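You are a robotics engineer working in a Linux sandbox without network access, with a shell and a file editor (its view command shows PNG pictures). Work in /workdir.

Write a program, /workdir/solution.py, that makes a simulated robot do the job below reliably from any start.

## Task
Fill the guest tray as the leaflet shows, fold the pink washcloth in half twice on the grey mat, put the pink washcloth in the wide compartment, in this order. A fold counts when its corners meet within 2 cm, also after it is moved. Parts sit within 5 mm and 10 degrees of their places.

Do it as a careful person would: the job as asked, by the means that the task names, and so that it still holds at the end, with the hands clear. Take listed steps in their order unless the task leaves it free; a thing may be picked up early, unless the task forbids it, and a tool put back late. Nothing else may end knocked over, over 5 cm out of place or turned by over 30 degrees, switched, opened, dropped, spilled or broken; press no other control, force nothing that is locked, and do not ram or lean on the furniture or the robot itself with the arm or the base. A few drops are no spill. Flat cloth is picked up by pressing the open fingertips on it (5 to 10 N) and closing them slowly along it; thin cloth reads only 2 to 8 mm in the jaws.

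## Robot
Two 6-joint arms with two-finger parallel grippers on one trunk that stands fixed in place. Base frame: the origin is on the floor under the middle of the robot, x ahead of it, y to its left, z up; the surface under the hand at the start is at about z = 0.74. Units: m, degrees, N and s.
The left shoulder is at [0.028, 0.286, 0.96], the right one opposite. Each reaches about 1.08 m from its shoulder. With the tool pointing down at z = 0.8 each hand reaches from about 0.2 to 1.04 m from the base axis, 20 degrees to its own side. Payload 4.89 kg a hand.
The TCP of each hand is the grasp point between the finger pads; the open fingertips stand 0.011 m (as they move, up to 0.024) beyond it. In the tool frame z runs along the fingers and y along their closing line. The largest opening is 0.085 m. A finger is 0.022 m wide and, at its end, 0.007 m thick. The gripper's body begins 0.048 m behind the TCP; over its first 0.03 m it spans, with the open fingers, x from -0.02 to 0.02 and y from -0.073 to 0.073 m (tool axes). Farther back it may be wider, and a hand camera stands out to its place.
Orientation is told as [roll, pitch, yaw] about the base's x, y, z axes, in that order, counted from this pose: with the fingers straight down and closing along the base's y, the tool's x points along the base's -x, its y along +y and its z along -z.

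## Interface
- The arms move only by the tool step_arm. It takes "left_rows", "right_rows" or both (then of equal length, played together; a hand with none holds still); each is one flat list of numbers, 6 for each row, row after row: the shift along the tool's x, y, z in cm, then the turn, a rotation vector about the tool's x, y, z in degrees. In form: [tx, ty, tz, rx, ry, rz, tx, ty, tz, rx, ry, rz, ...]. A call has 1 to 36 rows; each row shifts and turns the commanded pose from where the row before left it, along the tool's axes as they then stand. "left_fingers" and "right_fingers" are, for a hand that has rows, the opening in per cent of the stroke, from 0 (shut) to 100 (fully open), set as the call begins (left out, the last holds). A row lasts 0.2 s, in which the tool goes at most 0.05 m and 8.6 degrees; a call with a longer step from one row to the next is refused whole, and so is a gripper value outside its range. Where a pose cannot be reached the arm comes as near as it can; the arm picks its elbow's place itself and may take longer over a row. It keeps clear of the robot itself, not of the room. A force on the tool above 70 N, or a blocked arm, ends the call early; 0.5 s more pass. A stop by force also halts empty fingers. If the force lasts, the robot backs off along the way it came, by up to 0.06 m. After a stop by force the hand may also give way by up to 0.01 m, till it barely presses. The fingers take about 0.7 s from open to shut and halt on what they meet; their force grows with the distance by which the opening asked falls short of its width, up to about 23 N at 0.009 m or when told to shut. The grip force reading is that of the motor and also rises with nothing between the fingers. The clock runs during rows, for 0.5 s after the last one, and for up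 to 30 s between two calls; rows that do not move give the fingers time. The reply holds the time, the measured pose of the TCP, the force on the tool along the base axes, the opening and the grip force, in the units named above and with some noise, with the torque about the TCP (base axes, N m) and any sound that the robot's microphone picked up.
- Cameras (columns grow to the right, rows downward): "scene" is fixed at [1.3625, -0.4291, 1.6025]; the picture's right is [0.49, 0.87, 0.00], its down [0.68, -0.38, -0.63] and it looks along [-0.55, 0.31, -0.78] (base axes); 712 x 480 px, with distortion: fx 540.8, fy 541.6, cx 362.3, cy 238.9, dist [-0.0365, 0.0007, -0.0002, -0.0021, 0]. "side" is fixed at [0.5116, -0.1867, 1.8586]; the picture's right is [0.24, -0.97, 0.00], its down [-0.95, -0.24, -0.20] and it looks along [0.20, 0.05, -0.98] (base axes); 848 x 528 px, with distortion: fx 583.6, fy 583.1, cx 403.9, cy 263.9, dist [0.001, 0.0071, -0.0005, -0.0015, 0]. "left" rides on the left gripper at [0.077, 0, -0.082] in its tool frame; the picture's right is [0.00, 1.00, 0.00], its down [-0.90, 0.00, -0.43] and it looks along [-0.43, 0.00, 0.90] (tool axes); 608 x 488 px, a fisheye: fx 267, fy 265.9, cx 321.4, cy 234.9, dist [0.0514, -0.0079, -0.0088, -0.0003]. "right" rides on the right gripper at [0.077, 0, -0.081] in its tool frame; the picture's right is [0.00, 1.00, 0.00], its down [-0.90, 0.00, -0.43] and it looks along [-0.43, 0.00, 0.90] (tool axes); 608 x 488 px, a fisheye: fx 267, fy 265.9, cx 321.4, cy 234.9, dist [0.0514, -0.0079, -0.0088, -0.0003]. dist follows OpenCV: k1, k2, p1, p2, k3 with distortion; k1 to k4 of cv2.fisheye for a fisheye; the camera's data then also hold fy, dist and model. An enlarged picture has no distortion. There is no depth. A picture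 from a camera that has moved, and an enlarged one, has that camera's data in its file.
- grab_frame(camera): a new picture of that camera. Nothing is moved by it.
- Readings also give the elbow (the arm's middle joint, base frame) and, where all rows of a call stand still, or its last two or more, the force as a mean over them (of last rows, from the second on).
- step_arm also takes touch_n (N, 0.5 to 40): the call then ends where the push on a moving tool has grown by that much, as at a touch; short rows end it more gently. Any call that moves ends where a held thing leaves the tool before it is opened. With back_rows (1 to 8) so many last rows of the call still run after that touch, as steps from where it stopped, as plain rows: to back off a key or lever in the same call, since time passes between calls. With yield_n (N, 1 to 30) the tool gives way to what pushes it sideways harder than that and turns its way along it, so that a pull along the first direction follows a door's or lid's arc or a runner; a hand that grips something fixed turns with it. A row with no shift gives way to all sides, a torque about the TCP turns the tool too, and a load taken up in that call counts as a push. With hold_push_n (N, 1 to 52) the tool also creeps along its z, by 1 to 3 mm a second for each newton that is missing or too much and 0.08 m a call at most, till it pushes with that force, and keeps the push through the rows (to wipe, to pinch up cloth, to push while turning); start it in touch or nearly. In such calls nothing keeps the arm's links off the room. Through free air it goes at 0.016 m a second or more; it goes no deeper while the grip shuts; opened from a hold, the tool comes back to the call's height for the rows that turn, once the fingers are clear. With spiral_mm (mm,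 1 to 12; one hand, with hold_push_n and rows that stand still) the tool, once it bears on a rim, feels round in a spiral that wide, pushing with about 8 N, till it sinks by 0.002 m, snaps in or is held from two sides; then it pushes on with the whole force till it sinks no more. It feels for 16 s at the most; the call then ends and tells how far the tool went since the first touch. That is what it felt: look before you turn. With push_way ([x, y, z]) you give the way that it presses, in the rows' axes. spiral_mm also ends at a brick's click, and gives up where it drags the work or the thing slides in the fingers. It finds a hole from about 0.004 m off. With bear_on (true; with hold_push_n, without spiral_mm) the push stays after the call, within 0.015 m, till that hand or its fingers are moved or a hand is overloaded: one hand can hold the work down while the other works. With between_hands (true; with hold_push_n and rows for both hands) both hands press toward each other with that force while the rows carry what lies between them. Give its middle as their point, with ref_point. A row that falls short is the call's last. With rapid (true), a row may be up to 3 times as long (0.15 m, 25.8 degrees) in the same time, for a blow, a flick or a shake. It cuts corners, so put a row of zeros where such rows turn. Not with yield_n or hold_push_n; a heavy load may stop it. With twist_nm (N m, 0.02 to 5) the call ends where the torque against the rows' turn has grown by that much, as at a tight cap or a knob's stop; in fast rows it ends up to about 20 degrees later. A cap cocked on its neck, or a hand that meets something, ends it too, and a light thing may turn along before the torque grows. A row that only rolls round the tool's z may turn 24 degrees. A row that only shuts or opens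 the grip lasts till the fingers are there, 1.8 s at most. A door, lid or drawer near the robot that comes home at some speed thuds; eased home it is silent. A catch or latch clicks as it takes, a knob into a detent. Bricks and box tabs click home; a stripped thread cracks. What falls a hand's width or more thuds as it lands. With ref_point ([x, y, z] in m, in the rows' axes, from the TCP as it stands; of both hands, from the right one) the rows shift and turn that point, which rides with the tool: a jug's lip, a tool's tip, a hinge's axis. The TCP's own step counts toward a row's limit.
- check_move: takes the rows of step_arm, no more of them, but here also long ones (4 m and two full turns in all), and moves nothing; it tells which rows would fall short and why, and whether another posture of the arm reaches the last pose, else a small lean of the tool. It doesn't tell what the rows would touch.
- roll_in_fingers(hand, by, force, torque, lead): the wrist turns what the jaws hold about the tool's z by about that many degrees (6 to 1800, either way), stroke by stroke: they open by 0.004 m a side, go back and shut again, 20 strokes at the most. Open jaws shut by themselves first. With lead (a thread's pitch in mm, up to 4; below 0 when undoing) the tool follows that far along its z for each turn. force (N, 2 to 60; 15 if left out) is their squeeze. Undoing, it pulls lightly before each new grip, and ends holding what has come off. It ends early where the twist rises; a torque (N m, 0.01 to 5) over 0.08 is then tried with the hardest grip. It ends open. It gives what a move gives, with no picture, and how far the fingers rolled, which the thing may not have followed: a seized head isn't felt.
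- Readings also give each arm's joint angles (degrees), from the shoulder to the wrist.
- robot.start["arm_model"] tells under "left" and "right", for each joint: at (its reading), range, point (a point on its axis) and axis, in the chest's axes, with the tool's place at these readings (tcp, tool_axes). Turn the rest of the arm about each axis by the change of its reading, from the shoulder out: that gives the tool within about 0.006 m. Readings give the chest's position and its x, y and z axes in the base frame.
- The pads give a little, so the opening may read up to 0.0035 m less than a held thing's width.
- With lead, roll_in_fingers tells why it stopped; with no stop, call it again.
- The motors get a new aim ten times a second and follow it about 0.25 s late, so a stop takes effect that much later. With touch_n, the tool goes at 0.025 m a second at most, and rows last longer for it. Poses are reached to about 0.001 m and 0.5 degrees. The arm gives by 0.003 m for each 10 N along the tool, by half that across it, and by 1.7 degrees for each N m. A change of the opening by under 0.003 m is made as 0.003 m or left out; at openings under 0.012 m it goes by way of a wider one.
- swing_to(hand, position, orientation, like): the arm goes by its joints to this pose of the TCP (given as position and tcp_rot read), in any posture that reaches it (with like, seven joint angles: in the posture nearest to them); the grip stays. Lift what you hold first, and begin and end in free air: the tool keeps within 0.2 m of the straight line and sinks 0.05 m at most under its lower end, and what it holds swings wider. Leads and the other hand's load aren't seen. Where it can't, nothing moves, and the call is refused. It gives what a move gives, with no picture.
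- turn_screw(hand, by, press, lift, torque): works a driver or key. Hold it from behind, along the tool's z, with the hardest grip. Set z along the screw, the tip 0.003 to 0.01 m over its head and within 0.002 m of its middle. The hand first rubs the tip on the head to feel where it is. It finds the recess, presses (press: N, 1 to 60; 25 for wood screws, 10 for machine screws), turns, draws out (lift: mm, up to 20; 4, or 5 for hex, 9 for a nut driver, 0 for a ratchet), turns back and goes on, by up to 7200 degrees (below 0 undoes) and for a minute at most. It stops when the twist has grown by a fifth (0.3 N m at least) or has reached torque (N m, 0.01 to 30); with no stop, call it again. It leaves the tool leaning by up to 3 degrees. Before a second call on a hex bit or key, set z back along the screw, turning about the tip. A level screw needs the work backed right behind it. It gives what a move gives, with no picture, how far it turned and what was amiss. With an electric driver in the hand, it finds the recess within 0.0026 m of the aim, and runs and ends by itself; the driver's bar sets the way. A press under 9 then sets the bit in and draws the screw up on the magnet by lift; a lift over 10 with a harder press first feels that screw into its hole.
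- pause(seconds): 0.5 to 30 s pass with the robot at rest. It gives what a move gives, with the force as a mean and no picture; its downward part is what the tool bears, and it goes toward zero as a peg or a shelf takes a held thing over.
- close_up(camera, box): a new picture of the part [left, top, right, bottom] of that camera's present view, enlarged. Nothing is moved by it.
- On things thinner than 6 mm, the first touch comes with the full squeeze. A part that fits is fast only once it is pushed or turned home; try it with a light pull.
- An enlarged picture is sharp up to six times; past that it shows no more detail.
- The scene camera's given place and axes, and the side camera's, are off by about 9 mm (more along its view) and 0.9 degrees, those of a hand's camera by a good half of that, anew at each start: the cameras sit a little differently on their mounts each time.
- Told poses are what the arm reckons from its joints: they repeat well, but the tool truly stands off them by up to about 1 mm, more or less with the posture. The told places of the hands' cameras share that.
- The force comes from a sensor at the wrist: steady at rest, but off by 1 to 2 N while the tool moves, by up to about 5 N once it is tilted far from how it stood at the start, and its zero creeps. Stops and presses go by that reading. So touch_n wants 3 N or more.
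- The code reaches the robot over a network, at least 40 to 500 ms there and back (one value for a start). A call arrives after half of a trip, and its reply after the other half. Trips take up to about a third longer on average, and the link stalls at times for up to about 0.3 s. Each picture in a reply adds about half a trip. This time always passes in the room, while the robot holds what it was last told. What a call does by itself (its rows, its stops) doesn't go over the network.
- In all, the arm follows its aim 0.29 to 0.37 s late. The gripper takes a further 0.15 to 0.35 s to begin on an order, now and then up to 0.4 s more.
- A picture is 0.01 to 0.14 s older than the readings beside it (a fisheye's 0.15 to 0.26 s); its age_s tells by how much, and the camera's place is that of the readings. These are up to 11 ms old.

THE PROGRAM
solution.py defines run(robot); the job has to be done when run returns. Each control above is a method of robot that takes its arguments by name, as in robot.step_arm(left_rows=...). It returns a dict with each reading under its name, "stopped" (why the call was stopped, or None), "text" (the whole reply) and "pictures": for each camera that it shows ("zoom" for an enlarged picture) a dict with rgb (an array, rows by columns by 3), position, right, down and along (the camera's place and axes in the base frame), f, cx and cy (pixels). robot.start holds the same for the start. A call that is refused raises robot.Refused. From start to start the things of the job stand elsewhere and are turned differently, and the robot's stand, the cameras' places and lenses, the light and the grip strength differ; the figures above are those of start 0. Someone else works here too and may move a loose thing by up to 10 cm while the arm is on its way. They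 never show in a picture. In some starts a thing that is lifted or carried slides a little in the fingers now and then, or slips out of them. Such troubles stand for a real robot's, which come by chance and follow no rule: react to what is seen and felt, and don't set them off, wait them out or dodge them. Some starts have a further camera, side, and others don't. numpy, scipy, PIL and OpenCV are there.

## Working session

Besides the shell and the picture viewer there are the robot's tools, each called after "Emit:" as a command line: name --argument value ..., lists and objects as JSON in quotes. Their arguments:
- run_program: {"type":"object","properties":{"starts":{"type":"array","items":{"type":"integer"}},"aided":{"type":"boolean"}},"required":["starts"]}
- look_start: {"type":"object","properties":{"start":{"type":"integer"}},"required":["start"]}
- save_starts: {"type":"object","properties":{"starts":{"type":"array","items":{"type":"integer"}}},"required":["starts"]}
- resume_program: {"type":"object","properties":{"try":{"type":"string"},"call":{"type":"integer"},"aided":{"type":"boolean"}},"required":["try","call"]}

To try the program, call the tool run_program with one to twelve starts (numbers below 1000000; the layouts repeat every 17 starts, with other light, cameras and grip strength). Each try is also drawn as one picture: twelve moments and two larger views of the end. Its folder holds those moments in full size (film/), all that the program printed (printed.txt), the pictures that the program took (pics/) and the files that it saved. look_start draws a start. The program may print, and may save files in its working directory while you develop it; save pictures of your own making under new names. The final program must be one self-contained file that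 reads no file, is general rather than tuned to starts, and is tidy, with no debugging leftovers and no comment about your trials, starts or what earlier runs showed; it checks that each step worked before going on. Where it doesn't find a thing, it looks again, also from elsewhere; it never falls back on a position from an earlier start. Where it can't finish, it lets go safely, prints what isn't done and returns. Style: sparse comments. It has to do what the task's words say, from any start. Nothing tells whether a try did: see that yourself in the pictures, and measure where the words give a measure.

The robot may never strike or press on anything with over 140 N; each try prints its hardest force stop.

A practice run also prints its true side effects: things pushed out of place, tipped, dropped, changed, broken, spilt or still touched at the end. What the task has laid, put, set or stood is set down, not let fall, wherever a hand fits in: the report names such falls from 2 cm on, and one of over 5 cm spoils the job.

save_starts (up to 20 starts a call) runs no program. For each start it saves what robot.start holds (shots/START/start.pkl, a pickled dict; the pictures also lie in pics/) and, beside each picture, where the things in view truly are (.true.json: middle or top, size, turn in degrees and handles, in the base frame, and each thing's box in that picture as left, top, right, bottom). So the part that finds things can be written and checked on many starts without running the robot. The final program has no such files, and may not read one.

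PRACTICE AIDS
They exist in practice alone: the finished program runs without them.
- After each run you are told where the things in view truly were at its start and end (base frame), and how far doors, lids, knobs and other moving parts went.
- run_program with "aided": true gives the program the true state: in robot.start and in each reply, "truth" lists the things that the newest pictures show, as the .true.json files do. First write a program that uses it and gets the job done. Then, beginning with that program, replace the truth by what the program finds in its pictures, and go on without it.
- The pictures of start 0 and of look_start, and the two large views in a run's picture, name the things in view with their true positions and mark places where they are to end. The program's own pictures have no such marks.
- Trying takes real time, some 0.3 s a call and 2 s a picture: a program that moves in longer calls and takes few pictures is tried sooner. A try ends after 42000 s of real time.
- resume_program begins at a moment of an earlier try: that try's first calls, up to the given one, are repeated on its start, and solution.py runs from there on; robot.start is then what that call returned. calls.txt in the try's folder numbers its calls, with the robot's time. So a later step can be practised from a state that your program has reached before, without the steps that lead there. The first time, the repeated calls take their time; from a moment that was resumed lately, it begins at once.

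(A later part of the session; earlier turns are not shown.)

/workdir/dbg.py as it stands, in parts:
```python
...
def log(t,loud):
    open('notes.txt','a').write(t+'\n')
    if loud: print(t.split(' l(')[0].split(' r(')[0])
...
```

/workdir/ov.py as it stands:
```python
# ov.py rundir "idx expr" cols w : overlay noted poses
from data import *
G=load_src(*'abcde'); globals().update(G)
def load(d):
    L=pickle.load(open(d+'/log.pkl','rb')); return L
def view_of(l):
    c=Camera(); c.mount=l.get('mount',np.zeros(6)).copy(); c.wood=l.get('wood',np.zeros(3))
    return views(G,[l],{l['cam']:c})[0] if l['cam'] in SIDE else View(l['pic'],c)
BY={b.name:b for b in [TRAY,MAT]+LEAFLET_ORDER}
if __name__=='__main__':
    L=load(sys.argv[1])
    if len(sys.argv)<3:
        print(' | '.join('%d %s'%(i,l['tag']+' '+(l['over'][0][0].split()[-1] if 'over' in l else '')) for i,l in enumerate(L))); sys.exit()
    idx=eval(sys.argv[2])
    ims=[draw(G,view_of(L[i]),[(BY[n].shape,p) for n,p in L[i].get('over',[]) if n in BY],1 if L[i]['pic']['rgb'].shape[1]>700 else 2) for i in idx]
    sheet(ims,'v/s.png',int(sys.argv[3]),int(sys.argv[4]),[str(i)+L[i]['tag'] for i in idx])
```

```bash
cd /workdir && cat src/g_parts.py; ls runs/029_start74/pics | tail -8
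```

```text
# ---------------------------------------------------------------- filling the tray

# A way to move a part to a goal: the tool's poses where it takes it and where it puts it down.
Grasp = namedtuple("Grasp", "part hand hold take opening put goal")
RELEASE = 0.006
IN_HAND = vec(0.0015, 0.001, 0.0015, 1, 3, 1)
SLIDES = spread(x=(0, 0.005, -0.005), z=(0, 0.005, -0.005, 0.01, 0.015, 0.02), about_y=(0, 10, -10))


def hold_pose(hold, tilt, lying=False):
    """The tool in a part's axes, with the lowest corner of the fingertips at the hold's height.

    On a lying part the fingertips keep back, as far as they must to clear the table.
    """
    axes = tool_axes(0, tilt)
    pad = UP * (hold.height + 0.011 * abs(axes[2, 0]) - 0.010 * axes[2, 2])
    if lying:
        pad[0] -= np.sign(axes[0, 2]) * max(0.011 * abs(axes[0, 0]) + 0.010 * abs(axes[0, 2]) + 0.003 - hold.width / 2, 0)
    return frame(pad + axes[:, 2] * (0.010 - tip_length(hold.width)), axes)


def centred(hold, held):
    """The jaws centre what they hold and turn its sides to themselves."""
    pads = carry(held, UP * hold.height)
    line_now = held[:3, 2] if hold.across is None else held[:3, :3] @ turn(UP * hold.across)[:, 0]
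    axis = np.cross(line_now, unit(line_now * ((1, 0, 1) if hold.across is None else (0, 1, 0))))
    return frame(pads * [1, 0, 1], turn(unit(axis) * np.degrees(np.arcsin(np.linalg.norm(axis))))) @ shifted(held, -pads)


def downhill(pose, seat):
    """The slide that takes a tilted part off the rim it has caught on."""
    way = unit(pose[:3, 2] * [1, 1, 0])
    return way * np.clip((seat - pose)[:3, 3] @ way, 0.003, 0.01)


def aimed(grasp, held, goal):
    """The tool's pose, near the planned one, that has the held part at the goal."""
    spin = yaw_of(inverse(goal) @ grasp.put @ held)
    return goal @ frame(yaw=spin if grasp.part.round else spin - wrap(spin, 180)) @ inverse(held)


class Planner:
    def __init__(self, rig, table):
        self.rig, self.table, self.tried = rig, table, []

    def room(self, hand, tool, opening, part, spare=0.001):
        if not reachable(hand, tool, spare):
            return -np.inf
        skin = carry(tool, hand_skin(opening))
        room = min(self.table.clearance(skin, part), skin[:, 2].min() - TABLE_Z + 0.002)
        if tool[2, 2] > -0.87:
            wrist, forearm, across = wrist_joints(hand, tool)
            joints = np.array([wrist, wrist + 0.05 * tool[:3, 2], forearm, forearm + 0.1 * SIDE[hand] * across])
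            room = min(room, self.table.clearance(joints, part) - 0.065, joints[:, 2].min() - TABLE_Z - 0.065)
        return room

    def best_hold(self, hand, part, pose, hold, grip, extras, least):
        """The cheapest way to have the hand at the part, one not tried before if may be: (cost, pose, opening)."""
        best, roll_now = (np.inf, None, None), posture(hand, self.rig.pose(hand))[1]
        yaws = (0, 180) if lies(pose) else range(0, 360, 15) if part.round else (hold.across - 90, hold.across + 90)
        for tool in (pose @ frame(yaw=yaw) @ grip for yaw in yaws):
            for extra in extras if tool[2, 2] < -0.45 else ():
                opening = min(hold.width + extra, STROKE)
                room, roll = self.room(hand, tool, opening, part, 0.009), posture(hand, tool)[1]
                cost = (max(0.008 - room, 0) * 1000 + (extras[0] - extra) * 300
                        + (abs(roll) + abs(roll - roll_now)) / 120
                        + 2 * sum(np.abs((tool - old) * [1, 1, 1, 20]).max() < 0.5 for old in self.tried))
                if room > least and cost < best[0]:
                    best = cost, tool, opening
        return best

    def plan(self, hand, part, start, goal):
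        """The best grasp; one that stands a part up shares the quarter turn between taking and putting."""
        best, grasp = np.inf, None
        holds = [part.holds[0]._replace(height=0.4 * part.height)] if lies(start) else part.holds
        lean = (lean_of(start) + lean_of(goal)) / 2 * lies(start)
        for rank, hold in enumerate(holds):
            for extra, side in product((0, 8, 16, -8, 24, -16), (1, -1)[:1 + lies(start)]):
                cost, grip = 3 * rank + abs(extra) / 5, hold_pose(hold, side * (lean + extra), lies(start))
                if cost >= best:
                    continue
                taking, take, opening = self.best_hold(hand, part, start, hold, grip, (0.02, 0.01), 0.002 - 0.003 * lies(start))
                if cost + taking < best:
                    putting, put, _ = self.best_hold(hand, part, goal, hold, grip, (RELEASE,), 0)
                    if cost + taking + putting < best:
                        best, grasp = cost + taking + putting, Grasp(part, hand, hold, take, opening, put, goal)
        return grasp

    def straight_in(self, part, start):
        return None if lies(start) else self.plan("right", part, start, self.table.at[TRAY] @ part.seat)

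    def put_aside(self, part, good, lying=False):
        """A grasp that takes the part to a free spot on the table that is good for what comes next."""
        start = self.table.at[part]
        yaws = (90, -90, 180) if lying else (0,) if part.round else (yaw_of(start), yaw_of(self.table.at[TRAY]))
        hands = sorted(SIDE, key=lambda hand: np.linalg.norm(shoulder(hand) - place_of(start)))
        for spot, yaw in product(self.table.free_spots(part, place_of(start), lying), yaws):
            goal = frame(spot, yaw=yaw) @ part.rests[lying][0]
            grasp = self.plan(hands[0], part, start, goal) or self.plan(hands[1], part, start, goal)
            if grasp and good(goal):
                return grasp
        return None

    def choose(self, part):
        """Straight into the tray; else by way of a free spot; else it is turned, or a neighbour makes room first."""
        start = self.table.at[part]
        grasp = self.straight_in(part, start) or self.put_aside(part, lambda spot: self.straight_in(part, spot))
        if grasp is None and lies(start):
            grasp = self.put_aside(part, lambda spot: any(
                self.plan(hand, part, spot, frame(vec(spot[:2, 3], TABLE_Z))) for hand in SIDE), True)
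        for neighbour in self.table.loose_near(place_of(start), 0.12):
            if grasp is None and neighbour is not part:
                grasp = self.put_aside(neighbour, lambda spot: np.linalg.norm((spot - start)[:2, 3]) > 0.13)
        if grasp is None:
            raise Trouble(f"no way was found to take the {part.name}")
        return grasp


class Filler(Planner):
    def fill(self):
        table, tries = self.table, dict.fromkeys(LEAFLET_ORDER, 0)
        while len(table.seated) < len(LEAFLET_ORDER) or not table.inspect():
            part = next(part for part in LEAFLET_ORDER if part not in table.seated)
            tries[part] += 1
            if tries[part] > 12:
                raise Trouble(f"the {part.name} could not be put in its place")
            try:
                if part not in table.at:
                    table.search(part)
                elif self.is_perched(part) and tries[part] % 4:
                    self.push_home(part)
                else:
                    self.deliver(*self.take(part))
            except Mishap as mishap:
                print(f"Looking again: {mishap}")
                table.let_go()

    def is_perched(self, part):
        """Whether a flat part lies aslant in its hole."""
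        pose, seat = self.table.at[part], self.table.at[TRAY] @ part.seat
        return part.height < 0.03 and 5 < lean_of(pose) < 30 and np.linalg.norm((pose - seat)[:2, 3]) < 0.014

    def push_home(self, part):
        """Press the shut fingertips on the part and slide it off the rim."""
        rig, table = self.rig, self.table
        pose = table.at[part]
        middle, yaw = carry(pose, part.middle), wrap(yaw_of(table.at[TRAY]) + 90, 180)
        tool = within_reach("right", frame(middle + UP * tip_length(0), tool_axes(yaw)), middle)
        table.travel("right", tool, opening=0.001)
        rig.go({"right": [shifted(tool, UP * 0.03)]}, rest=0)
        del table.at[part]
        if rig.feel("right", shifted(tool, -UP * 0.006), 0.003):
            rig.press("right", downhill(pose, table.at[TRAY] @ part.seat))
        table.withdraw()
        table.look_at_seat("right", part, (20, -40))

    def approach(self, part):
        """Go over what is to be taken next, till a look from there shows it where it was thought to be."""
        table = self.table
        if not table.stands(part):
            table.examine(part)
        grasp = self.choose(part)
        for _ in range(4 * table.stands(grasp.part)):
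            last, before = grasp, place_of(table.at[grasp.part])
            table.travel(last.hand, last.take, opening=last.opening)
            view = self.rig.look(last.hand)
            if last.part not in table.review(view, before) or not table.stands(last.part):
                del table.at[last.part]
                self.tried.append(last.take)
                raise Mishap(f"the {last.part.name} is not where it was")
            note("review", last.part, table.at[last.part], np.linalg.norm(place_of(table.at[last.part]) - before), view)
            grasp = self.choose(part)
            if grasp[:2] == last[:2] and np.linalg.norm(place_of(table.at[grasp.part]) - before) < 0.02:
                break
        table.travel(grasp.hand, grasp.take, opening=grasp.opening, rest=0)
        return grasp

    def take(self, wanted):
        """Pick up the part or what is in its way; gives the grasp and the part's pose in the tool's axes."""
        rig, table = self.rig, self.table
        grasp = self.approach(wanted)
        part, hand, hold = grasp[:3]
        self.tried.append(grasp.take)
        guess = table.at[part]
        top = carry(guess, part.skin)[:, 2].max()
        rig.go({hand: [shifted(grasp.take, UP * (top + 0.03 - grasp.take[2, 3]))]}, rest=0)
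        if rig.feel(hand, grasp.take, 0.005) and rig.pose(hand)[2, 3] > grasp.take[2, 3] + 0.004:
            raise Mishap(f"the hand met something beside the {part.name}")
        view = rig.look(hand, carry(guess, part.skin))
        pivot = frame(carry(guess, part.middle), yaw=lean_and_yaw(grasp.take)[1])
        merit, pose = best_fit(part.shape, guess, [view], NEARBY, AROUND, table.hiders(part), pivot)
        note("at", part, pose, merit, view)
        if merit < 0.7:
            raise Mishap(f"the {part.name} is not between the fingers")
        rig.go({hand: [shifted(rig.pose(hand), (carry(pose, part.middle) - place_of(pivot)) * [1, 1, 0])]}, rest=0)
        rig.grip({hand: hold.width - 0.010})
        note("gripped", part, pose, rig.opening(hand))
        if not self.holding(grasp):
            rig.grip({hand: grasp.opening})
            raise Mishap(f"the {part.name} was not gripped")
        if table.stands(part):
            table.trodden.append(carry(pose, part.skin)[:, :2])
        del table.at[part]
        return grasp, centred(hold, inverse(rig.pose(hand)) @ pose)

    def holding(self, grasp):
        return abs(self.rig.opening(grasp.hand) - grasp.hold.width) < 0.005

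    def see_held(self, grasp, held, view):
        """The part's pose in the tool's axes, from a picture; it may have slid or turned between the pads."""
        part, tool = grasp.part, self.rig.pose(grasp.hand)
        if not self.holding(grasp):
            raise Mishap(f"the {part.name} slipped out")
        pads = tool @ frame(UP * (tip_length(grasp.hold.width) - 0.01))
        merit, pose = best_fit(part.shape, tool @ held, [view], IN_HAND, SLIDES, (), pads, 0.1)
        note("held", part, pose, merit, view)
        if merit < 0.6:
            return held
        step = step_between(held, inverse(tool) @ pose)
        slid = np.linalg.norm(step[:3]) > 0.004 or np.linalg.norm(step[3:]) > 4
        return nudged(held, step * (1 if slid else 0.4))

    def deliver(self, grasp, held):
        rig, table = self.rig, self.table
        part, hand = grasp[:2]
        rig.go({hand: [shifted(rig.pose(hand), UP * 0.012)]}, rest=0)
        seated, aside = False, [grasp.goal]
        if np.allclose(grasp.goal, table.at[TRAY] @ part.seat):
            aside = []
            try:
                seated, held = self.insert(grasp, held)
            except Mishap as mishap:
                if not self.holding(grasp):
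                    raise
                print(f"Putting the {part.name} down again: {mishap}")
        if not seated:
            table.at[part] = self.set_down(grasp, held, aside)
        rig.grip({hand: grasp.hold.width + RELEASE})
        rig.go({hand: [shifted(rig.pose(hand), UP * 0.015), table.aloft(hand, rig.pose(hand))]}, rest=2)
        if seated:
            table.look_at_seat(hand, part)

    def carry_to(self, grasp, held, goal):
        tool = aimed(grasp, held, goal)
        if lies(goal) or lies(self.rig.pose(grasp.hand) @ held):
            self.table.travel(grasp.hand, tool, max(tool[2, 3] - goal[2, 3] + 0.004, 0.035 * lies(goal)), rest=2)
        else:
            self.table.carry_low(grasp.hand, tool, carry(held, grasp.part.skin))
        view = self.rig.look(grasp.hand)
        return view, self.see_held(grasp, held, view)

    def insert(self, grasp, held):
        """Lower the part into its place; gives whether it went home, and how it lies in the hand."""
        rig, table = self.rig, self.table
        part, hand = grasp[:2]
        for _ in range(4):
            before = table.at[TRAY]
            view, held = self.carry_to(grasp, held, before @ part.seat)
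            if table.refind_tray(view, [(part.shape, rig.pose(hand) @ held)]) is None or table.at[TRAY] is not before:
                continue
            goal = before @ part.seat
            if self.room(hand, aimed(grasp, held, goal), grasp.hold.width, part) < -0.0015:
                break
            rig.go({hand: [shifted(aimed(grasp, held, goal), UP * (part.entry + 0.01))]}, step=0.03, rest=3)
            view = rig.look(hand, np.vstack([carry(rig.pose(hand) @ held, part.skin), carry(goal, ring(0.06, part.entry))]))
            held = self.see_held(grasp, held, view)
            tray = table.refind_tray(view, [(part.shape, rig.pose(hand) @ held)], far=False)
            if tray is not None and self.lower(grasp, held, aimed(grasp, held, tray @ part.seat)):
                return True, held
        return False, held

    def lower(self, grasp, held, tool):
        """Let the part down, feeling for its hole if it meets the rim; gives whether it went all the way."""
        rig, (part, hand) = self.rig, grasp[:2]

        def short(by):
            return rig.pose(hand)[2, 3] - tool[2, 3] > max(by, 0.004)

        rig.go({hand: [shifted(tool, UP * (part.entry + 0.007))]}, rest=0)
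        rig.feel(hand, shifted(tool, -UP * 0.003), 0.002)
        note("down", grasp.part, tool, rig.pose(hand)[2, 3] - tool[2, 3])
        if self.holding(grasp) and short(0.65 * part.entry):
            rig.press(hand, spiral_mm=3)
            note("spiral", grasp.part, tool, rig.pose(hand)[2, 3] - tool[2, 3])
        if self.holding(grasp) and short(0):
            pose = rig.pose(hand) @ self.see_held(grasp, held, rig.look(hand, carry(rig.pose(hand) @ held, part.skin)))
            if lean_of(pose) > 3:
                rig.press(hand, downhill(pose, tool @ held))
                note("slid", grasp.part, tool, rig.pose(hand)[2, 3] - tool[2, 3])
        return not short(0)

    def set_down(self, grasp, held, goals):
        """Put the part on the table, at one of the goals if that is free, else wherever there is room; gives its pose."""
        rig, table = self.rig, self.table
        part, hand = grasp[:2]
        spots = table.free_spots(part, place_of(grasp.goal), lies(grasp.goal))
        for goal in goals + [frame(spot + UP * part.rests[lies(grasp.goal)][0][2, 3], grasp.goal[:3, :3]) for spot in spots]:
            if self.is_free(grasp, held, goal):
                view, held = self.carry_to(grasp, held, goal)
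                table.review(view, place_of(goal))
                if self.is_free(grasp, held, goal):
                    rig.go({hand: [shifted(aimed(grasp, held, goal), UP * 0.015)]}, step=0.03, rest=3)
                    held = self.see_held(grasp, held, rig.look(hand, carry(rig.pose(hand) @ held, part.skin)))
                    rig.go({hand: [shifted(aimed(grasp, held, goal), UP * 0.01)]}, rest=0)
                    rig.feel(hand, shifted(aimed(grasp, held, goal), -UP * 0.004), 0.002)
                    note("set", part, goal, (rig.pose(hand) @ held - goal)[2, 3])
                    return goal
        raise Trouble(f"there is no room to put the {part.name} down")

    def is_free(self, grasp, held, goal):
        return (self.room(grasp.hand, aimed(grasp, held, goal), grasp.hold.width + RELEASE, grasp.part) > -0.002
                and self.table.clearance(carry(goal, grasp.part.skin)) > 0.003)
257_zoom.json
257_zoom.png
261_zoom.json
261_zoom.png
263_zoom.json
263_zoom.png
265_zoom.json
265_zoom.png
```

```bash
cd /workdir && cat src/c_vision.py src/d_finding.py; python3 ov.py runs/029_start74 | tail -8
```

```text
# ---------------------------------------------------------------- pictures

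class Camera:
    """What is learnt about a camera: how it sits off its told pose, and the tone it gives the table's wood."""

    def __init__(self):
        self.mount, self.wood = np.zeros(6), np.zeros(3)


class View:
    def __init__(self, picture, camera, cover=()):
        self.picture, self.camera, self.cover = picture, camera, list(cover)
        self.told = frame(picture["position"], np.column_stack([picture[k] for k in ("right", "down", "along")]))
        self.height, self.width = picture["rgb"].shape[:2]
        self.tones = cv2.GaussianBlur(np.log(picture["rgb"].astype(np.float32) + 20), (0, 0), 0.8)

    @property
    def pose(self):
        return nudged(self.told, self.camera.mount)

    @property
    def eye(self):
        return place_of(self.pose)

    def project(self, points, pose=None):
        pose = self.pose if pose is None else pose
        local = (points - pose[:3, 3]) @ pose[:3, :3]
        x, y, z = local[..., 0], local[..., 1], local[..., 2]
        p = self.picture
        if p.get("model") == "fisheye":
            off = np.hypot(x, y) + 1e-12
            angle = np.minimum(np.arctan2(off, z), 1.45)
            scale = angle * np.polyval(vec(p["dist"][3::-1], 1), angle ** 2) / off
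            x, y = x * scale, y * scale
        else:
            x, y = x / np.maximum(z, 1e-3), y / np.maximum(z, 1e-3)
            if "dist" in p:
                k1, k2, p1, p2, k3 = p["dist"]
                r = np.minimum(x * x + y * y, 1.5)
                scale = 1 + r * (k1 + r * (k2 + r * k3))
                x, y = (x * scale + 2 * p1 * x * y + p2 * (r + 2 * x * x),
                        y * scale + 2 * p2 * x * y + p1 * (r + 2 * y * y))
        return np.stack([p["cx"] + p["f"] * x, p["cy"] + p.get("fy", p["f"]) * y], axis=-1)

    def holds(self, pixels, border=3):
        u, v = pixels[..., 0], pixels[..., 1]
        inside = (u > border) & (v > border) & (u < self.width - 1 - border) & (v < self.height - 1 - border)
        if self.picture.get("model") == "fisheye":
            inside &= np.hypot(u - self.picture["cx"], v - self.picture["cy"]) < 1.08 * self.picture["f"]
        return inside

    def shows(self, points, others=()):
        seen = self.holds(self.project(points))
        for shape, pose in self.cover + list(others):
            seen[seen] = ~shape.hides(pose, points[seen], self.eye, 0.0015)
        return seen

    def pixel_size(self, point):
        return np.linalg.norm(point - self.eye) / self.picture["f"]

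    def votes(self, paints):
        """For every other pixel, 1 if it has the hue of one of the paints and -1 if it hasn't."""
        return 2 * np.max([likeness(self.tones[::2, ::2], self.camera, paint, (4, 1.2, 1.2)) for paint in paints], axis=0) - 1


def sample(image, pixels):
    pixels = pixels.astype(np.float32)
    return cv2.remap(image, pixels[..., 0], pixels[..., 1], cv2.INTER_LINEAR, borderMode=cv2.BORDER_REPLICATE)


def nearest_edges(view, pixels, normals, reach):
    """Offset along each normal to the best edge within reach (pixels), and whether there is one."""
    at = np.arange(-np.ceil(reach) - 2, np.ceil(reach) + 2.1, 0.5)
    tones = sample(view.tones, pixels[:, None] + at[:, None] * normals[:, None])
    slope = np.linalg.norm(tones[:, 2:] - tones[:, :-2], axis=2)
    before, middle, after = slope[:, :-2], slope[:, 1:-1], slope[:, 2:]
    at = at[2:-2]
    floor = np.percentile(slope, 25, axis=1)[:, None]
    peak = (middle >= before) & (middle > after) & (middle > 0.02) & (middle > 1.5 * floor)
    worth = peak * np.sqrt(middle) * np.exp(-0.5 * (at / (0.6 * reach)) ** 2)
    rows, k = np.arange(len(pixels)), worth.argmax(axis=1)
    a, b, c = before[rows, k], middle[rows, k], after[rows, k]
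    return at[k] + 0.25 * (a - c) / np.minimum(a - 2 * b + c, -1e-9), peak[rows, k]


def match_edges(shape, pose, view, others, reach):
    size = view.pixel_size(place_of(pose))
    points, ways = shape.edges(pose, view, max(3, 0.001 / size))
    keep = view.shows(carry(pose, points), others)
    points, ways = points[keep], ways[keep]
    if not len(points):
        return points, np.zeros((0, 2)), np.zeros((0, 2)), 0
    pixels = view.project(carry(pose, points))
    normals = unit(view.project(carry(pose, points + 1e-4 * ways)) - pixels)[:, ::-1] * [1, -1]
    offset, found = nearest_edges(view, pixels, normals, max(reach / size, 1.5))
    return points[found], (pixels + offset[:, None] * normals)[found], normals[found], len(points)


def fit(shape, pose, views, slack, reaches=(0.003, 0.002, 0.001, 0.0006), others=(), pivot=None,
        mount_slack=None, seen=None):
    """Move the shape till its edges lie on those of the views; gives its pose and the share of edges met.

    slack says how far the pose may be off, in its own axes or the pivot's. With mount_slack the camera's mount
    is fitted too; seen then gives the pose at which the shape appears in each view to begin with.
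    """
    pivot = pose if pivot is None else pivot
    rest = inverse(pivot) @ pose
    mount = views[0].camera.mount
    slack = vec(slack, np.zeros(6) if mount_slack is None else mount_slack)
    free = np.flatnonzero(slack)
    state = vec(np.zeros(6), mount)

    def misses(state):
        moved = nudged(pivot, state[:6]) @ rest
        return np.concatenate([
            ((view.project(carry(moved, points), None if mount_slack is None else nudged(view.told, state[6:]))
              - pixels) * normals).sum(axis=1) for view, (points, pixels, normals, _) in zip(views, matches)])

    for reach in reaches:
        poses, seen = seen or [nudged(pivot, state[:6]) @ rest] * len(views), None
        matches = [match_edges(shape, at, view, others, reach) for at, view in zip(poses, views)]
        miss = misses(state)
        if len(miss) < 12:
            return pose, 0.0
        slopes = np.column_stack([(misses(state + 1e-3 * slack * (np.arange(12) == k)) - miss) * 1e3 for k in free])
        step = np.zeros(len(free))
        for _ in range(10):
            left = miss + slopes @ step
            scatter = max(0.4, 1.2 * np.median(np.abs(left)))
            weight = 0.5 / (1 + (left / scatter) ** 2) ** 1.5
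            step = -np.linalg.solve(slopes.T @ (slopes * weight[:, None]) + np.eye(len(free)),
                                    slopes.T @ (miss * weight) + state[free] / slack[free])
        state[free] += step * slack[free]
        if mount_slack is not None:
            mount[:] = state[6:]
    limit = max(0.8, 0.00035 / views[0].pixel_size(place_of(pose)))
    share = np.sum(np.abs(misses(state)) < limit) / sum(m[3] for m in matches)
    return nudged(pivot, state[:6]) @ rest, share


def shade(tones, camera):
    """Lightness, redness and blueness, counted from those of the table's wood."""
    red, green, blue = np.moveaxis(tones - camera.wood, -1, 0)
    return np.stack([(red + green + blue) / 3, red - green, blue - green], axis=-1)


def likeness(tones, camera, paint, latitude=1.0):
    middle, tolerance = PAINTS[paint]
    off = np.abs(shade(tones, camera) - middle) / (np.array(tolerance) * latitude)
    return np.exp(-2 * (np.maximum(off - 1, 0) ** 2).sum(axis=-1))


def coverage(shape, pose, view, others):
    """For each pixel, the number of the shape's solid that shows there, counted from 1."""
    solids = [(k + 1, carry(pose, part.points)) for k, part in enumerate(shape.parts)]
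    solids += [(0, carry(at, part.points)) for hider, at in others for part in hider.parts]
    solids.sort(key=lambda solid: -np.linalg.norm(solid[1].mean(axis=0) - view.eye))
    numbers = np.zeros((view.height, view.width), np.uint8)
    for number, points in solids + [(0, carry(at, part.points)) for hider, at in view.cover for part in hider.parts]:
        cv2.fillConvexPoly(numbers, cv2.convexHull(view.project(points).clip(-5e3, 5e3).astype(np.int32)), number)
    return numbers[::2, ::2]


Fit = namedtuple("Fit", "merit pose")


def best_fit(shape, guess, views, slack, steps, others=(), pivot=None, trust=0.0):
    """The fit that edges and colours bear out best; the farther from the guess, the better it has to be.

    The search begins at each of the steps (in the axes of the pivot), and goes on around the best of them.
    trust is the head start in merit that the guess has over any other place.
    """
    pivot = guess if pivot is None else pivot
    others = [(hider, at) for hider, at in others if np.linalg.norm((at - guess)[:3, 3]) < 0.12]
    votes = [[0] + [view.votes(part.paints) for part in shape.parts] for view in views]
    area = sum(np.count_nonzero(coverage(shape, guess, view, others)) for view in views) + 1

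    def trial(start, step, reaches):
        pose, edges = fit(shape, nudged(pivot, step) @ inverse(pivot) @ start, views, slack, reaches, others, pivot)
        colour = sum(np.choose(coverage(shape, pose, view, others), vote).sum() for view, vote in zip(views, votes))
        off = inverse(guess) @ pose
        shift, angle = np.linalg.norm(place_of(off)), np.linalg.norm(turn_of(off[:3, :3]))
        strain = 4 * shift + 0.004 * angle + trust * min(shift / 0.004, 1) ** 2
        return Fit(edges + 0.6 * colour / area - strain, pose)

    near = [np.zeros(6)] + [way * step for step in np.diag(slack)[np.ptp(steps, axis=0) > 0] for way in (1, -1)]
    fits = [trial(guess, step, (0.003, 0.002, 0.001, 0.0006)) for step in steps]
    fits += [trial(guess, step, (0.001, 0.0006)) for step in near]
    for count in (len(steps) // 12, 1, 1):
        fits.sort(key=lambda found: -found.merit)
        fits += [trial(found.pose, step, (0.0015, 0.001, 0.0006)) for found in fits[:count] for step in near]
    return max(fits, key=lambda found: found.merit)


# ---------------------------------------------------------------- finding things

class Plan:
    """A patch of the table as seen from straight above, at any height, drawn from some views."""

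    def __init__(self, views, low, high, cell=0.002, ground=0.0):
        self.views, self.cell, self.ground, self.layers = views, cell, TABLE_Z + ground, {}
        self.grid = np.stack(np.meshgrid(*(np.arange(a, b, cell) for a, b in zip(low, high)), indexing="ij"), -1)

    def points(self, height):
        return np.dstack([self.grid, np.full(self.grid.shape[:2], self.ground + height)])

    def layer(self, height, paint=None):
        """How much each cell looks like the paint; with none, the way that edges run there (doubled angle)."""
        if (height, paint) not in self.layers:
            points, total, weights = self.points(height), 0, 1e-6
            for view in self.views:
                pixels = view.project(points)
                tones = sample(view.tones, pixels)
                weight = (view.holds(pixels) * unit(view.eye - points)[..., 2] ** (1 if paint else 5))[..., None]
                if paint:
                    value = likeness(tones, view.camera, paint)[..., None]
                else:
                    a, b = np.gradient(tones, axis=(0, 1))
                    value = np.dstack([(a * a - b * b).sum(-1), 2 * (a * b).sum(-1)])
                    value /= (a * a + b * b).sum(-1)[..., None] + 0.03 ** 2
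                total, weights = total + weight * value, weights + weight
            self.layers[height, paint] = cv2.GaussianBlur((total / weights).astype(np.float32), (0, 0), 0.8)
        return self.layers[height, paint]

    def gather(self, layer, points, weights):
        """The weighted mean of a layer over the points, laid around each cell in turn."""
        cells = np.round(points[:, :2] / self.cell).astype(int)
        half = np.abs(cells).max()
        kernel = np.zeros((2 * half + 1,) * 2, np.float32)
        np.add.at(kernel, tuple((cells + half).T), weights / len(points))
        return cv2.filter2D(layer, -1, kernel, borderType=cv2.BORDER_CONSTANT)

    def score(self, looks, yaw):
        spin = turn(UP * yaw).T
        points, ways = (np.vstack(a) @ spin for a in zip(*(resample(loop, self.cell) for loop in looks.outlines)))
        grain = self.layer(points[0, 2])
        score = np.maximum(self.gather(grain[..., 0], points, ways[:, 1] ** 2 - ways[:, 0] ** 2)
                           + self.gather(grain[..., 1], points, -2 * ways[:, 0] * ways[:, 1]), 0)
        for paint, points in looks.paints:
            score *= np.sqrt(np.maximum(self.gather(self.layer(points[0, 2], paint), points @ spin, 1.0), 0.01))
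        return score

    def find(self, looks, yaws=None, taken=()):
        """The likeliest pose with these looks that is not where another thing is, and its score."""
        yaws = looks.yaws if yaws is None else yaws
        scores = np.stack([self.score(looks, yaw) for yaw in yaws])
        for thing, pose in taken:
            scores[:, thing.gaps(pose, self.points(0.002)) < 0.006] = 0
        k, i, j = np.unravel_index(scores.argmax(), scores.shape)
        return frame(vec(self.grid[i, j], self.ground), yaw=yaws[k]), scores[k, i, j]
0   | 1   | 2   | 3   | 4   | 5   | 6   | 7   | 8   | 9   | 10  review brush | 11  at brush | 12  held tray brush | 13  held tray brush | 14  seated brush | 15  review dish | 16  at dish | 17  held tray dish | 18  held tray dish | 19  seated dish | 20  review soap | 21  at soap | 22  held tray soap | 23  held tray soap | 24  seated soap | 25  review balm | 26  at balm | 27  held tray balm | 28  held tray balm | 29  seated balm | 30  review cup | 31  at cup | 32  held tray cup | 33  held tray cup | 34  seated cup | 35  review lid | 36  at lid | 37  held tray lid | 38  held tray lid | 39  seated lid | 40  review bottle | 41  at bottle | 42  held tray bottle | 43  held tray bottle | 44  seated bottle | 45  review bottle | 46  at bottle | 47  held tray bottle | 48  held tray bottle | 49  seated bottle | 50  review bottle | 51  at bottle | 52  held tray bottle | 53  held tray bottle | 54  seated bottle | 55  tray seated seated seated seated seated seated seated seated tray | 56  glance  | 57  glance  | 58  glance  | 59  glance  | 60  glance  | 61  glance  | 62  glance  | 63 pushed  | 64 pushed glance  | 65 pushed glance  | 66 pushed glance 
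```

View /workdir/runs/029_start74/pics/257_zoom.png

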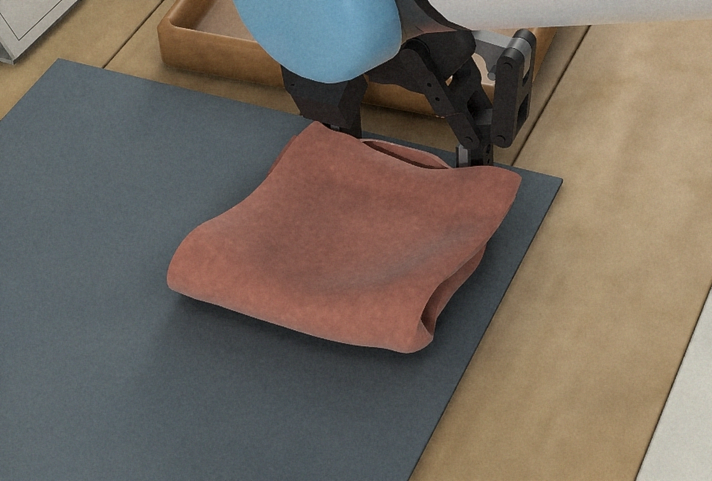

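```bash
cd /workdir && cat > q1.py <<'E'
import pickle,sys
L=pickle.load(open(sys.argv[1]+'/log.pkl','rb'))
last=None
for k,l in enumerate(L):
    for t in l['truth'] or []:
        if t['name']=='guest tray':
            c=(t['centre'],t['yaw'])
            if c!=last: print(k,l['n'],l['tag'],c)
            last=c
E
python3 q1.py runs/029_start74; python3 q1.py runs/029_start57; sed -n 214,224p runs/029_start74/calls.txt | cut -c1-200;  grep -n "pushed\|pat " runs/029_start*/notes.txt | cut -c1-220
```

```text
0 2  ([0.903, -0.168, 0.754], -89.0)
63 219 pushed ([0.889, -0.166, 0.754], -86.0)
0 2  ([0.903, -0.168, 0.754], -89.0)
63 219 pushed ([0.903, -0.169, 0.754], -89.0)
214 487.7 s step_arm
215 489.7 s step_arm
216 492.3 s step_arm
217 497.7 s step_arm
218 501.0 s step_arm
219 501.3 s close_up
220 503.8 s step_arm
221 505.8 s step_arm
222 511.1 s step_arm
223 511.4 s close_up
224 514.5 s step_arm
runs/029_start46/notes.txt:154:[219] t437 pushed (-15 -135 23) (-10 -126 11) (-10 -123 6) (-12 -127 31) top 36 SPREAD 13 l(-75 -134 7) w66.4 F[0, -1, 1]
runs/029_start46/notes.txt:155:[220] t440 pat (-12 -139 19) (-10 -127 12) (-10 -123 6) (-11 -128 24) top 36 SPREAD 16 l(-75 -147 100) w66.4 F[0, 0, 0]
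runs/029_start49/notes.txt:251:[340] t718 pushed (-10 -128 29) (-6 -121 13) (-3 -121 6) (-12 -121 34) top 40 SPREAD 9 l(-71 -131 7) w66.7 F[-1, 0, 0]
runs/029_start49/notes.txt:252:[341] t721 pat (-8 -137 21) (-6 -122 13) (-3 -121 6) (-12 -124 27) top 40 SPREAD 16 l(-72 -143 100) w66.7 F[-1, 0, -1]
runs/029_start53/notes.txt:151:[219] t482 pushed (-14 -122 23) (-10 -123 13) (-9 -119 6) (-19 -117 31) top 41 SPREAD 10 l(-74 -132 7) w66.0 F[0, 0, 0]
runs/029_start53/notes.txt:152:[220] t485 pat (-13 -127 22) (-10 -125 15) (-9 -119 6) (-19 -118 29) top 41 SPREAD 11 l(-74 -143 102) w66.0 F[0, 1, -1]
runs/029_start56/notes.txt:157:[219] t510 pushed (-9 -132 15) (-5 -128 12) (-7 -123 6) (-10 -127 26) top 37 SPREAD 9 l(-70 -136 6) w66.3 F[0, 0, 0]
runs/029_start56/notes.txt:158:[220] t513 pat (-7 -137 18) (-4 -129 13) (-7 -124 6) (-9 -128 24) top 37 SPREAD 12 l(-71 -148 100) w66.3 F[0, 0, 0]
runs/029_start57/notes.txt:152:[219] t469 pushed (-9 -119 19) (-5 -118 14) (-8 -116 6) (-13 -114 27) top 34 SPREAD 8 l(-70 -128 6) w66.2 F[0, -1, 0]
runs/029_start57/notes.txt:153:[220] t472 pat (-8 -124 19) (-5 -121 14) (-8 -118 6) (-13 -114 27) top 35 SPREAD 11 l(-71 -139 100) w66.2 F[0, 0, 0]
runs/029_start59/notes.txt:167:[236] t492 pushed (-12 -123 17) (-5 -119 16) (-7 -120 6) (-12 -119 31) top 36 SPREAD 8 l(-70 -130 6) w65.9 F[0, -1, 0]
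runs/029_start59/notes.txt:168:[237] t494 pat (-10 -132 18) (-5 -122 15) (-7 -121 6) (-12 -121 26) top 36 SPREAD 11 l(-71 -141 99) w65.9 F[1, 0, -1]
runs/029_start63/notes.txt:156:[219] t442 pushed (-11 -131 24) (-9 -123 12) (-9 -118 6) (-15 -123 32) top 37 SPREAD 13 l(-75 -133 6) w65.5 F[0, -1, 0]
runs/029_start63/notes.txt:157:[220] t445 pat (-9 -136 18) (-9 -124 12) (-9 -119 6) (-13 -125 24) top 37 SPREAD 17 l(-76 -146 100) w65.5 F[0, 0, -1]
runs/029_start66/notes.txt:239:[343] t694 pushed (-13 -133 24) (-8 -125 12) (-9 -122 6) (-17 -125 31) top 37 SPREAD 11 l(-75 -134 7) w66.4 F[0, -1, 0]
runs/029_start66/notes.txt:240:[344] t697 pat (-10 -137 19) (-7 -126 13) (-9 -123 6) (-15 -128 24) top 37 SPREAD 14 l(-75 -147 100) w66.4 F[0, 0, -1]
runs/029_start69/notes.txt:155:[219] t507 pushed (-9 -125 19) (-9 -120 12) (-10 -121 6) (-8 -114 25) top 41 SPREAD 11 l(-75 -130 6) w66.5 F[-1, -1, -1]
runs/029_start69/notes.txt:156:[220] t510 pat (-9 -127 20) (-9 -122 13) (-10 -123 6) (-8 -114 25) top 41 SPREAD 13 l(-76 -141 101) w66.5 F[0, 0, -1]
runs/029_start70/notes.txt:152:[219] t450 pushed (-6 -122 18) (-8 -121 13) (-7 -119 6) (-8 -115 25) top 36 SPREAD 7 l(-73 -132 7) w66.3 F[0, 0, 0]
runs/029_start70/notes.txt:153:[220] t453 pat (-5 -124 18) (-7 -123 12) (-7 -119 6) (-7 -116 25) top 36 SPREAD 8 l(-73 -145 102) w66.3 F[0, 1, 1]
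runs/029_start74/notes.txt:153:[219] t501 pushed (-25 -123 26) (-12 -121 17) (-15 -118 6) (-28 -120 32) top 40 SPREAD 16 l(-76 -130 3) w65.3 F[0, -8, 9]
runs/029_start77/notes.txt:183:[248] t508 pushed (-13 -129 28) (-8 -122 12) (-11 -121 6) (-15 -123 35) top 37 SPREAD 8 l(-74 -132 7) w66.4 F[0, 0, 0]
runs/029_start77/notes.txt:184:[249] t511 pat (-11 -138 21) (-8 -123 13) (-11 -121 6) (-14 -127 26) top 37 SPREAD 16 l(-74 -145 100) w66.4 F[0, 0, -1]
```

```bash
cd /workdir && grep -n "dish" runs/029_start49/notes.txt | cut -c1-150 | head -70; grep -n "stopped" runs/029_start49/notes.txt | cut -c1-220 | head -20
```

```text
9:[18] t37 dish rest 1.113 score 0.72 lean 0
30:[45] t108 dish rest 1.318 score 0.69 lean 0
31:[45] t108 dish review 0.001 err -0.3 -1.2 -0.1 yaw -0.2 lean 0.0/0 z 0.74
32:[49] t113 dish at 1.322 err -0.5 -1.3 -0.1 yaw -0.3 lean 0.0/0 z 0.74
33:[51] t116 dish gripped 0.054 
34:[54] t124 dish held 1.068 err  0.4  1.2 -0.4 yaw 2.4 lean 3.0/0 z 0.79
36:[56] t128 dish held 1.097 err  1.8  0.3 -1.9 yaw 0.6 lean 2.1/1 z 0.768
39:[58] t133 dish down 0.014 
41:[59] t137 dish spiral 0.008 
42:[60] t137 dish held 1.117 err  0.7  0.1  0.7 yaw 0.5 lean 8.0/11 z 0.746
43:[61] t142 dish slid 0.005 
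44:[63] t144 dish held 1.070 err  1.2  0.4 -2.2 yaw 0.5 lean 8.0/8 z 0.784
46:[65] t147 dish held 1.137 err  2.8 -0.4 -1.9 yaw 0.3 lean 0.8/1 z 0.77
49:[67] t152 dish down 0.013 
51:[68] t157 dish spiral 0.006 
52:[69] t157 dish held 1.144 err  2.3 -0.9 -1.3 yaw -0.2 lean 10.7/11 z 0.746
53:[70] t162 dish slid 0.006 
54:[72] t164 dish held 1.035 err  5.2  0.3 -3.9 yaw 0.1 lean 9.4/10 z 0.783
56:[74] t167 dish held 1.133 err  3.9  0.9 -2.3 yaw 1.3 lean 0.6/1 z 0.771
59:[76] t172 dish down 0.012 
60:[77] t189 dish spiral 0.006 
61:[78] t189 dish held 1.117 err  6.3 -0.3 -0.4 yaw 0.0 lean 9.0/12 z 0.746
62:[79] t193 dish slid 0.006 
63:[81] t196 dish held 0.828 err  3.8 -0.3 -1.6 yaw -0.3 lean 10.3/11 z 0.782
66:[83] t201 dish held 1.273 err  3.4 -0.4 -1.4 yaw -0.5 lean 0.3/1 z 0.789
67:[85] t205 dish held 1.424 err  3.0 -0.5  0.0 yaw -0.6 lean 0.4/1 z 0.755
69:[87] t210 dish set -0.001 
70:[91] t216 dish rest 1.229 score 0.73 lean 0
71:[91] t216 dish review 0.004 err -1.2 -0.1  0.0 yaw -0.8 lean 0.0/0 z 0.74
72:[95] t221 dish at 1.160 err  2.5 -1.2 -0.8 yaw -0.5 lean 0.0/0 z 0.74
73:[97] t224 dish gripped 0.054 
74:[100] t230 dish held 1.053 err  1.1  0.3 -2.3 yaw 0.5 lean 0.3/0 z 0.801
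76:[102] t234 dish held 1.167 err  1.8  0.2 -1.7 yaw 0.9 lean 1.1/0 z 0.771
79:[104] t239 dish down 0.013 
81:[105] t243 dish spiral 0.006 
82:[106] t243 dish held 1.102 err  3.4 -0.4 -0.9 yaw 0.3 lean 3.4/10 z 0.747
83:[108] t246 dish held 1.005 err  1.9  0.4 -2.1 yaw 0.9 lean 10.2/10 z 0.786
85:[110] t250 dish held 1.099 err  1.4  0.2 -1.3 yaw 0.9 lean 0.8/1 z 0.772
88:[112] t255 dish down 0.012 
90:[113] t259 dish spiral 0.005 
91:[114] t259 dish held 1.155 err  2.2 -1.0 -1.3 yaw -0.1 lean 10.6/11 z 0.746
92:[115] t263 dish slid 0.005 
93:[117] t265 dish held 1.023 err  4.2  0.3 -3.3 yaw 0.1 lean 9.7/10 z 0.783
95:[119] t269 dish held 1.122 err  6.7 -0.8 -2.2 yaw -0.9 lean 1.4/1 z 0.772
98:[121] t274 dish down 0.012 
99:[122] t291 dish spiral 0.005 
100:[123] t291 dish held 1.101 err  2.6  0.1 -0.3 yaw -0.1 lean 10.9/11 z 0.746
101:[124] t296 dish slid 0.005 
102:[126] t299 dish held 0.860 err  5.3 -1.1 -3.5 yaw -1.0 lean 11.4/9 z 0.786
104:[128] t304 dish held 1.257 err  1.8 -1.2 -1.3 yaw -0.3 lean 1.8/3 z 0.789
105:[130] t307 dish held 1.454 err  0.9 -0.4 -0.1 yaw 0.1 lean 1.4/1 z 0.756
107:[132] t312 dish set -0.001 
108:[136] t319 dish rest 1.243 score 0.76 lean 0
109:[136] t319 dish review 0.003 err -1.1 -0.2  0.2 yaw -0.7 lean 0.0/0 z 0.74
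110:[140] t324 dish at 1.187 err  0.4 -0.5  0.4 yaw -0.2 lean 0.0/0 z 0.74
111:[142] t327 dish gripped 0.054 
112:[145] t333 dish held 1.035 err -1.9  0.3  0.5 yaw 0.9 lean 1.4/0 z 0.799
114:[147] t336 dish held 1.112 err -0.7  0.0 -0.8 yaw 0.0 lean 0.5/0 z 0.769
118:[149] t342 dish down 0.001 
119:[152] t346 dish seated 1.149 err -1.7  0.0 -0.3 yaw 0.4 lean 0.1/0 z 0.746
221:[303] t633 dish seated 1.083 err -1.0  0.2 -0.3 yaw 0.5 lean 0.3/0 z 0.746
20:   [33] stopped: stopped in row 12 (right hand): the force on the tool changed by as much as was asked; the commanded pose now lies on the row's line, as far along as 
27:   [40] stopped: stopped in row 12 (right hand): the force on the tool changed by as much as was asked; the commanded pose now lies on the row's line, as far along as 
38:   [58] stopped: stopped in row 7 (right hand): the force on the tool changed by as much as was asked; the commanded pose now lies on the row's line, as far along as t
40:   [59] stopped: stopped in row 3 (right hand): it sank and bears again, or is held from two sides; the commanded pose is now the measured one
48:   [67] stopped: stopped in row 8 (right hand): the force on the tool changed by as much as was asked; the commanded pose now lies on the row's line, as far along as t
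50:   [68] stopped: stopped in row 3 (right hand): it sank and bears again, or is held from two sides; the commanded pose is now the measured one
58:   [76] stopped: stopped in row 8 (right hand): the force on the tool changed by as much as was asked; the commanded pose now lies on the row's line, as far along as t
68:   [87] stopped: stopped in row 9 (right hand): the force on the tool changed by as much as was asked; the commanded pose now lies on the row's line, as far along as t
78:   [104] stopped: stopped in row 8 (right hand): the force on the tool changed by as much as was asked; the commanded pose now lies on the row's line, as far along as t
80:   [105] stopped: stopped in row 3 (right hand): it sank and bears again, or is held from two sides; the commanded pose is now the measured one
87:   [112] stopped: stopped in row 7 (right hand): the force on the tool changed by as much as was asked; the commanded pose now lies on the row's line, as far along as t
89:   [113] stopped: stopped in row 3 (right hand): it sank and bears again, or is held from two sides; the commanded pose is now the measured one
97:   [121] stopped: stopped in row 8 (right hand): the force on the tool changed by as much as was asked; the commanded pose now lies on the row's line, as far along as t
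106:   [132] stopped: stopped in row 9 (right hand): the force on the tool changed by as much as was asked; the commanded pose now lies on the row's line, as far along as t
117:   [149] stopped: stopped in row 14 (right hand): the force on the tool changed by as much as was asked; the commanded pose now lies on the row's line, as far along as 
134:   [169] stopped: stopped in row 11 (right hand): the force on the tool changed by as much as was asked; the commanded pose now lies on the row's line, as far along as 
146:   [187] stopped: stopped in row 14 (right hand): the force on the tool changed by as much as was asked; the commanded pose now lies on the row's line, as far along as 
159:   [205] stopped: stopped in row 13 (right hand): the force on the tool changed by as much as was asked; the commanded pose now lies on the row's line, as far along as 
186:   [245] stopped: stopped in row 13 (right hand): the force on the tool changed by as much as was asked; the commanded pose now lies on the row's line, as far along as 
197:   [263] stopped: stopped in row 14 (right hand): the force on the tool changed by as much as was asked; the commanded pose now lies on the row's line, as far along as 
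```

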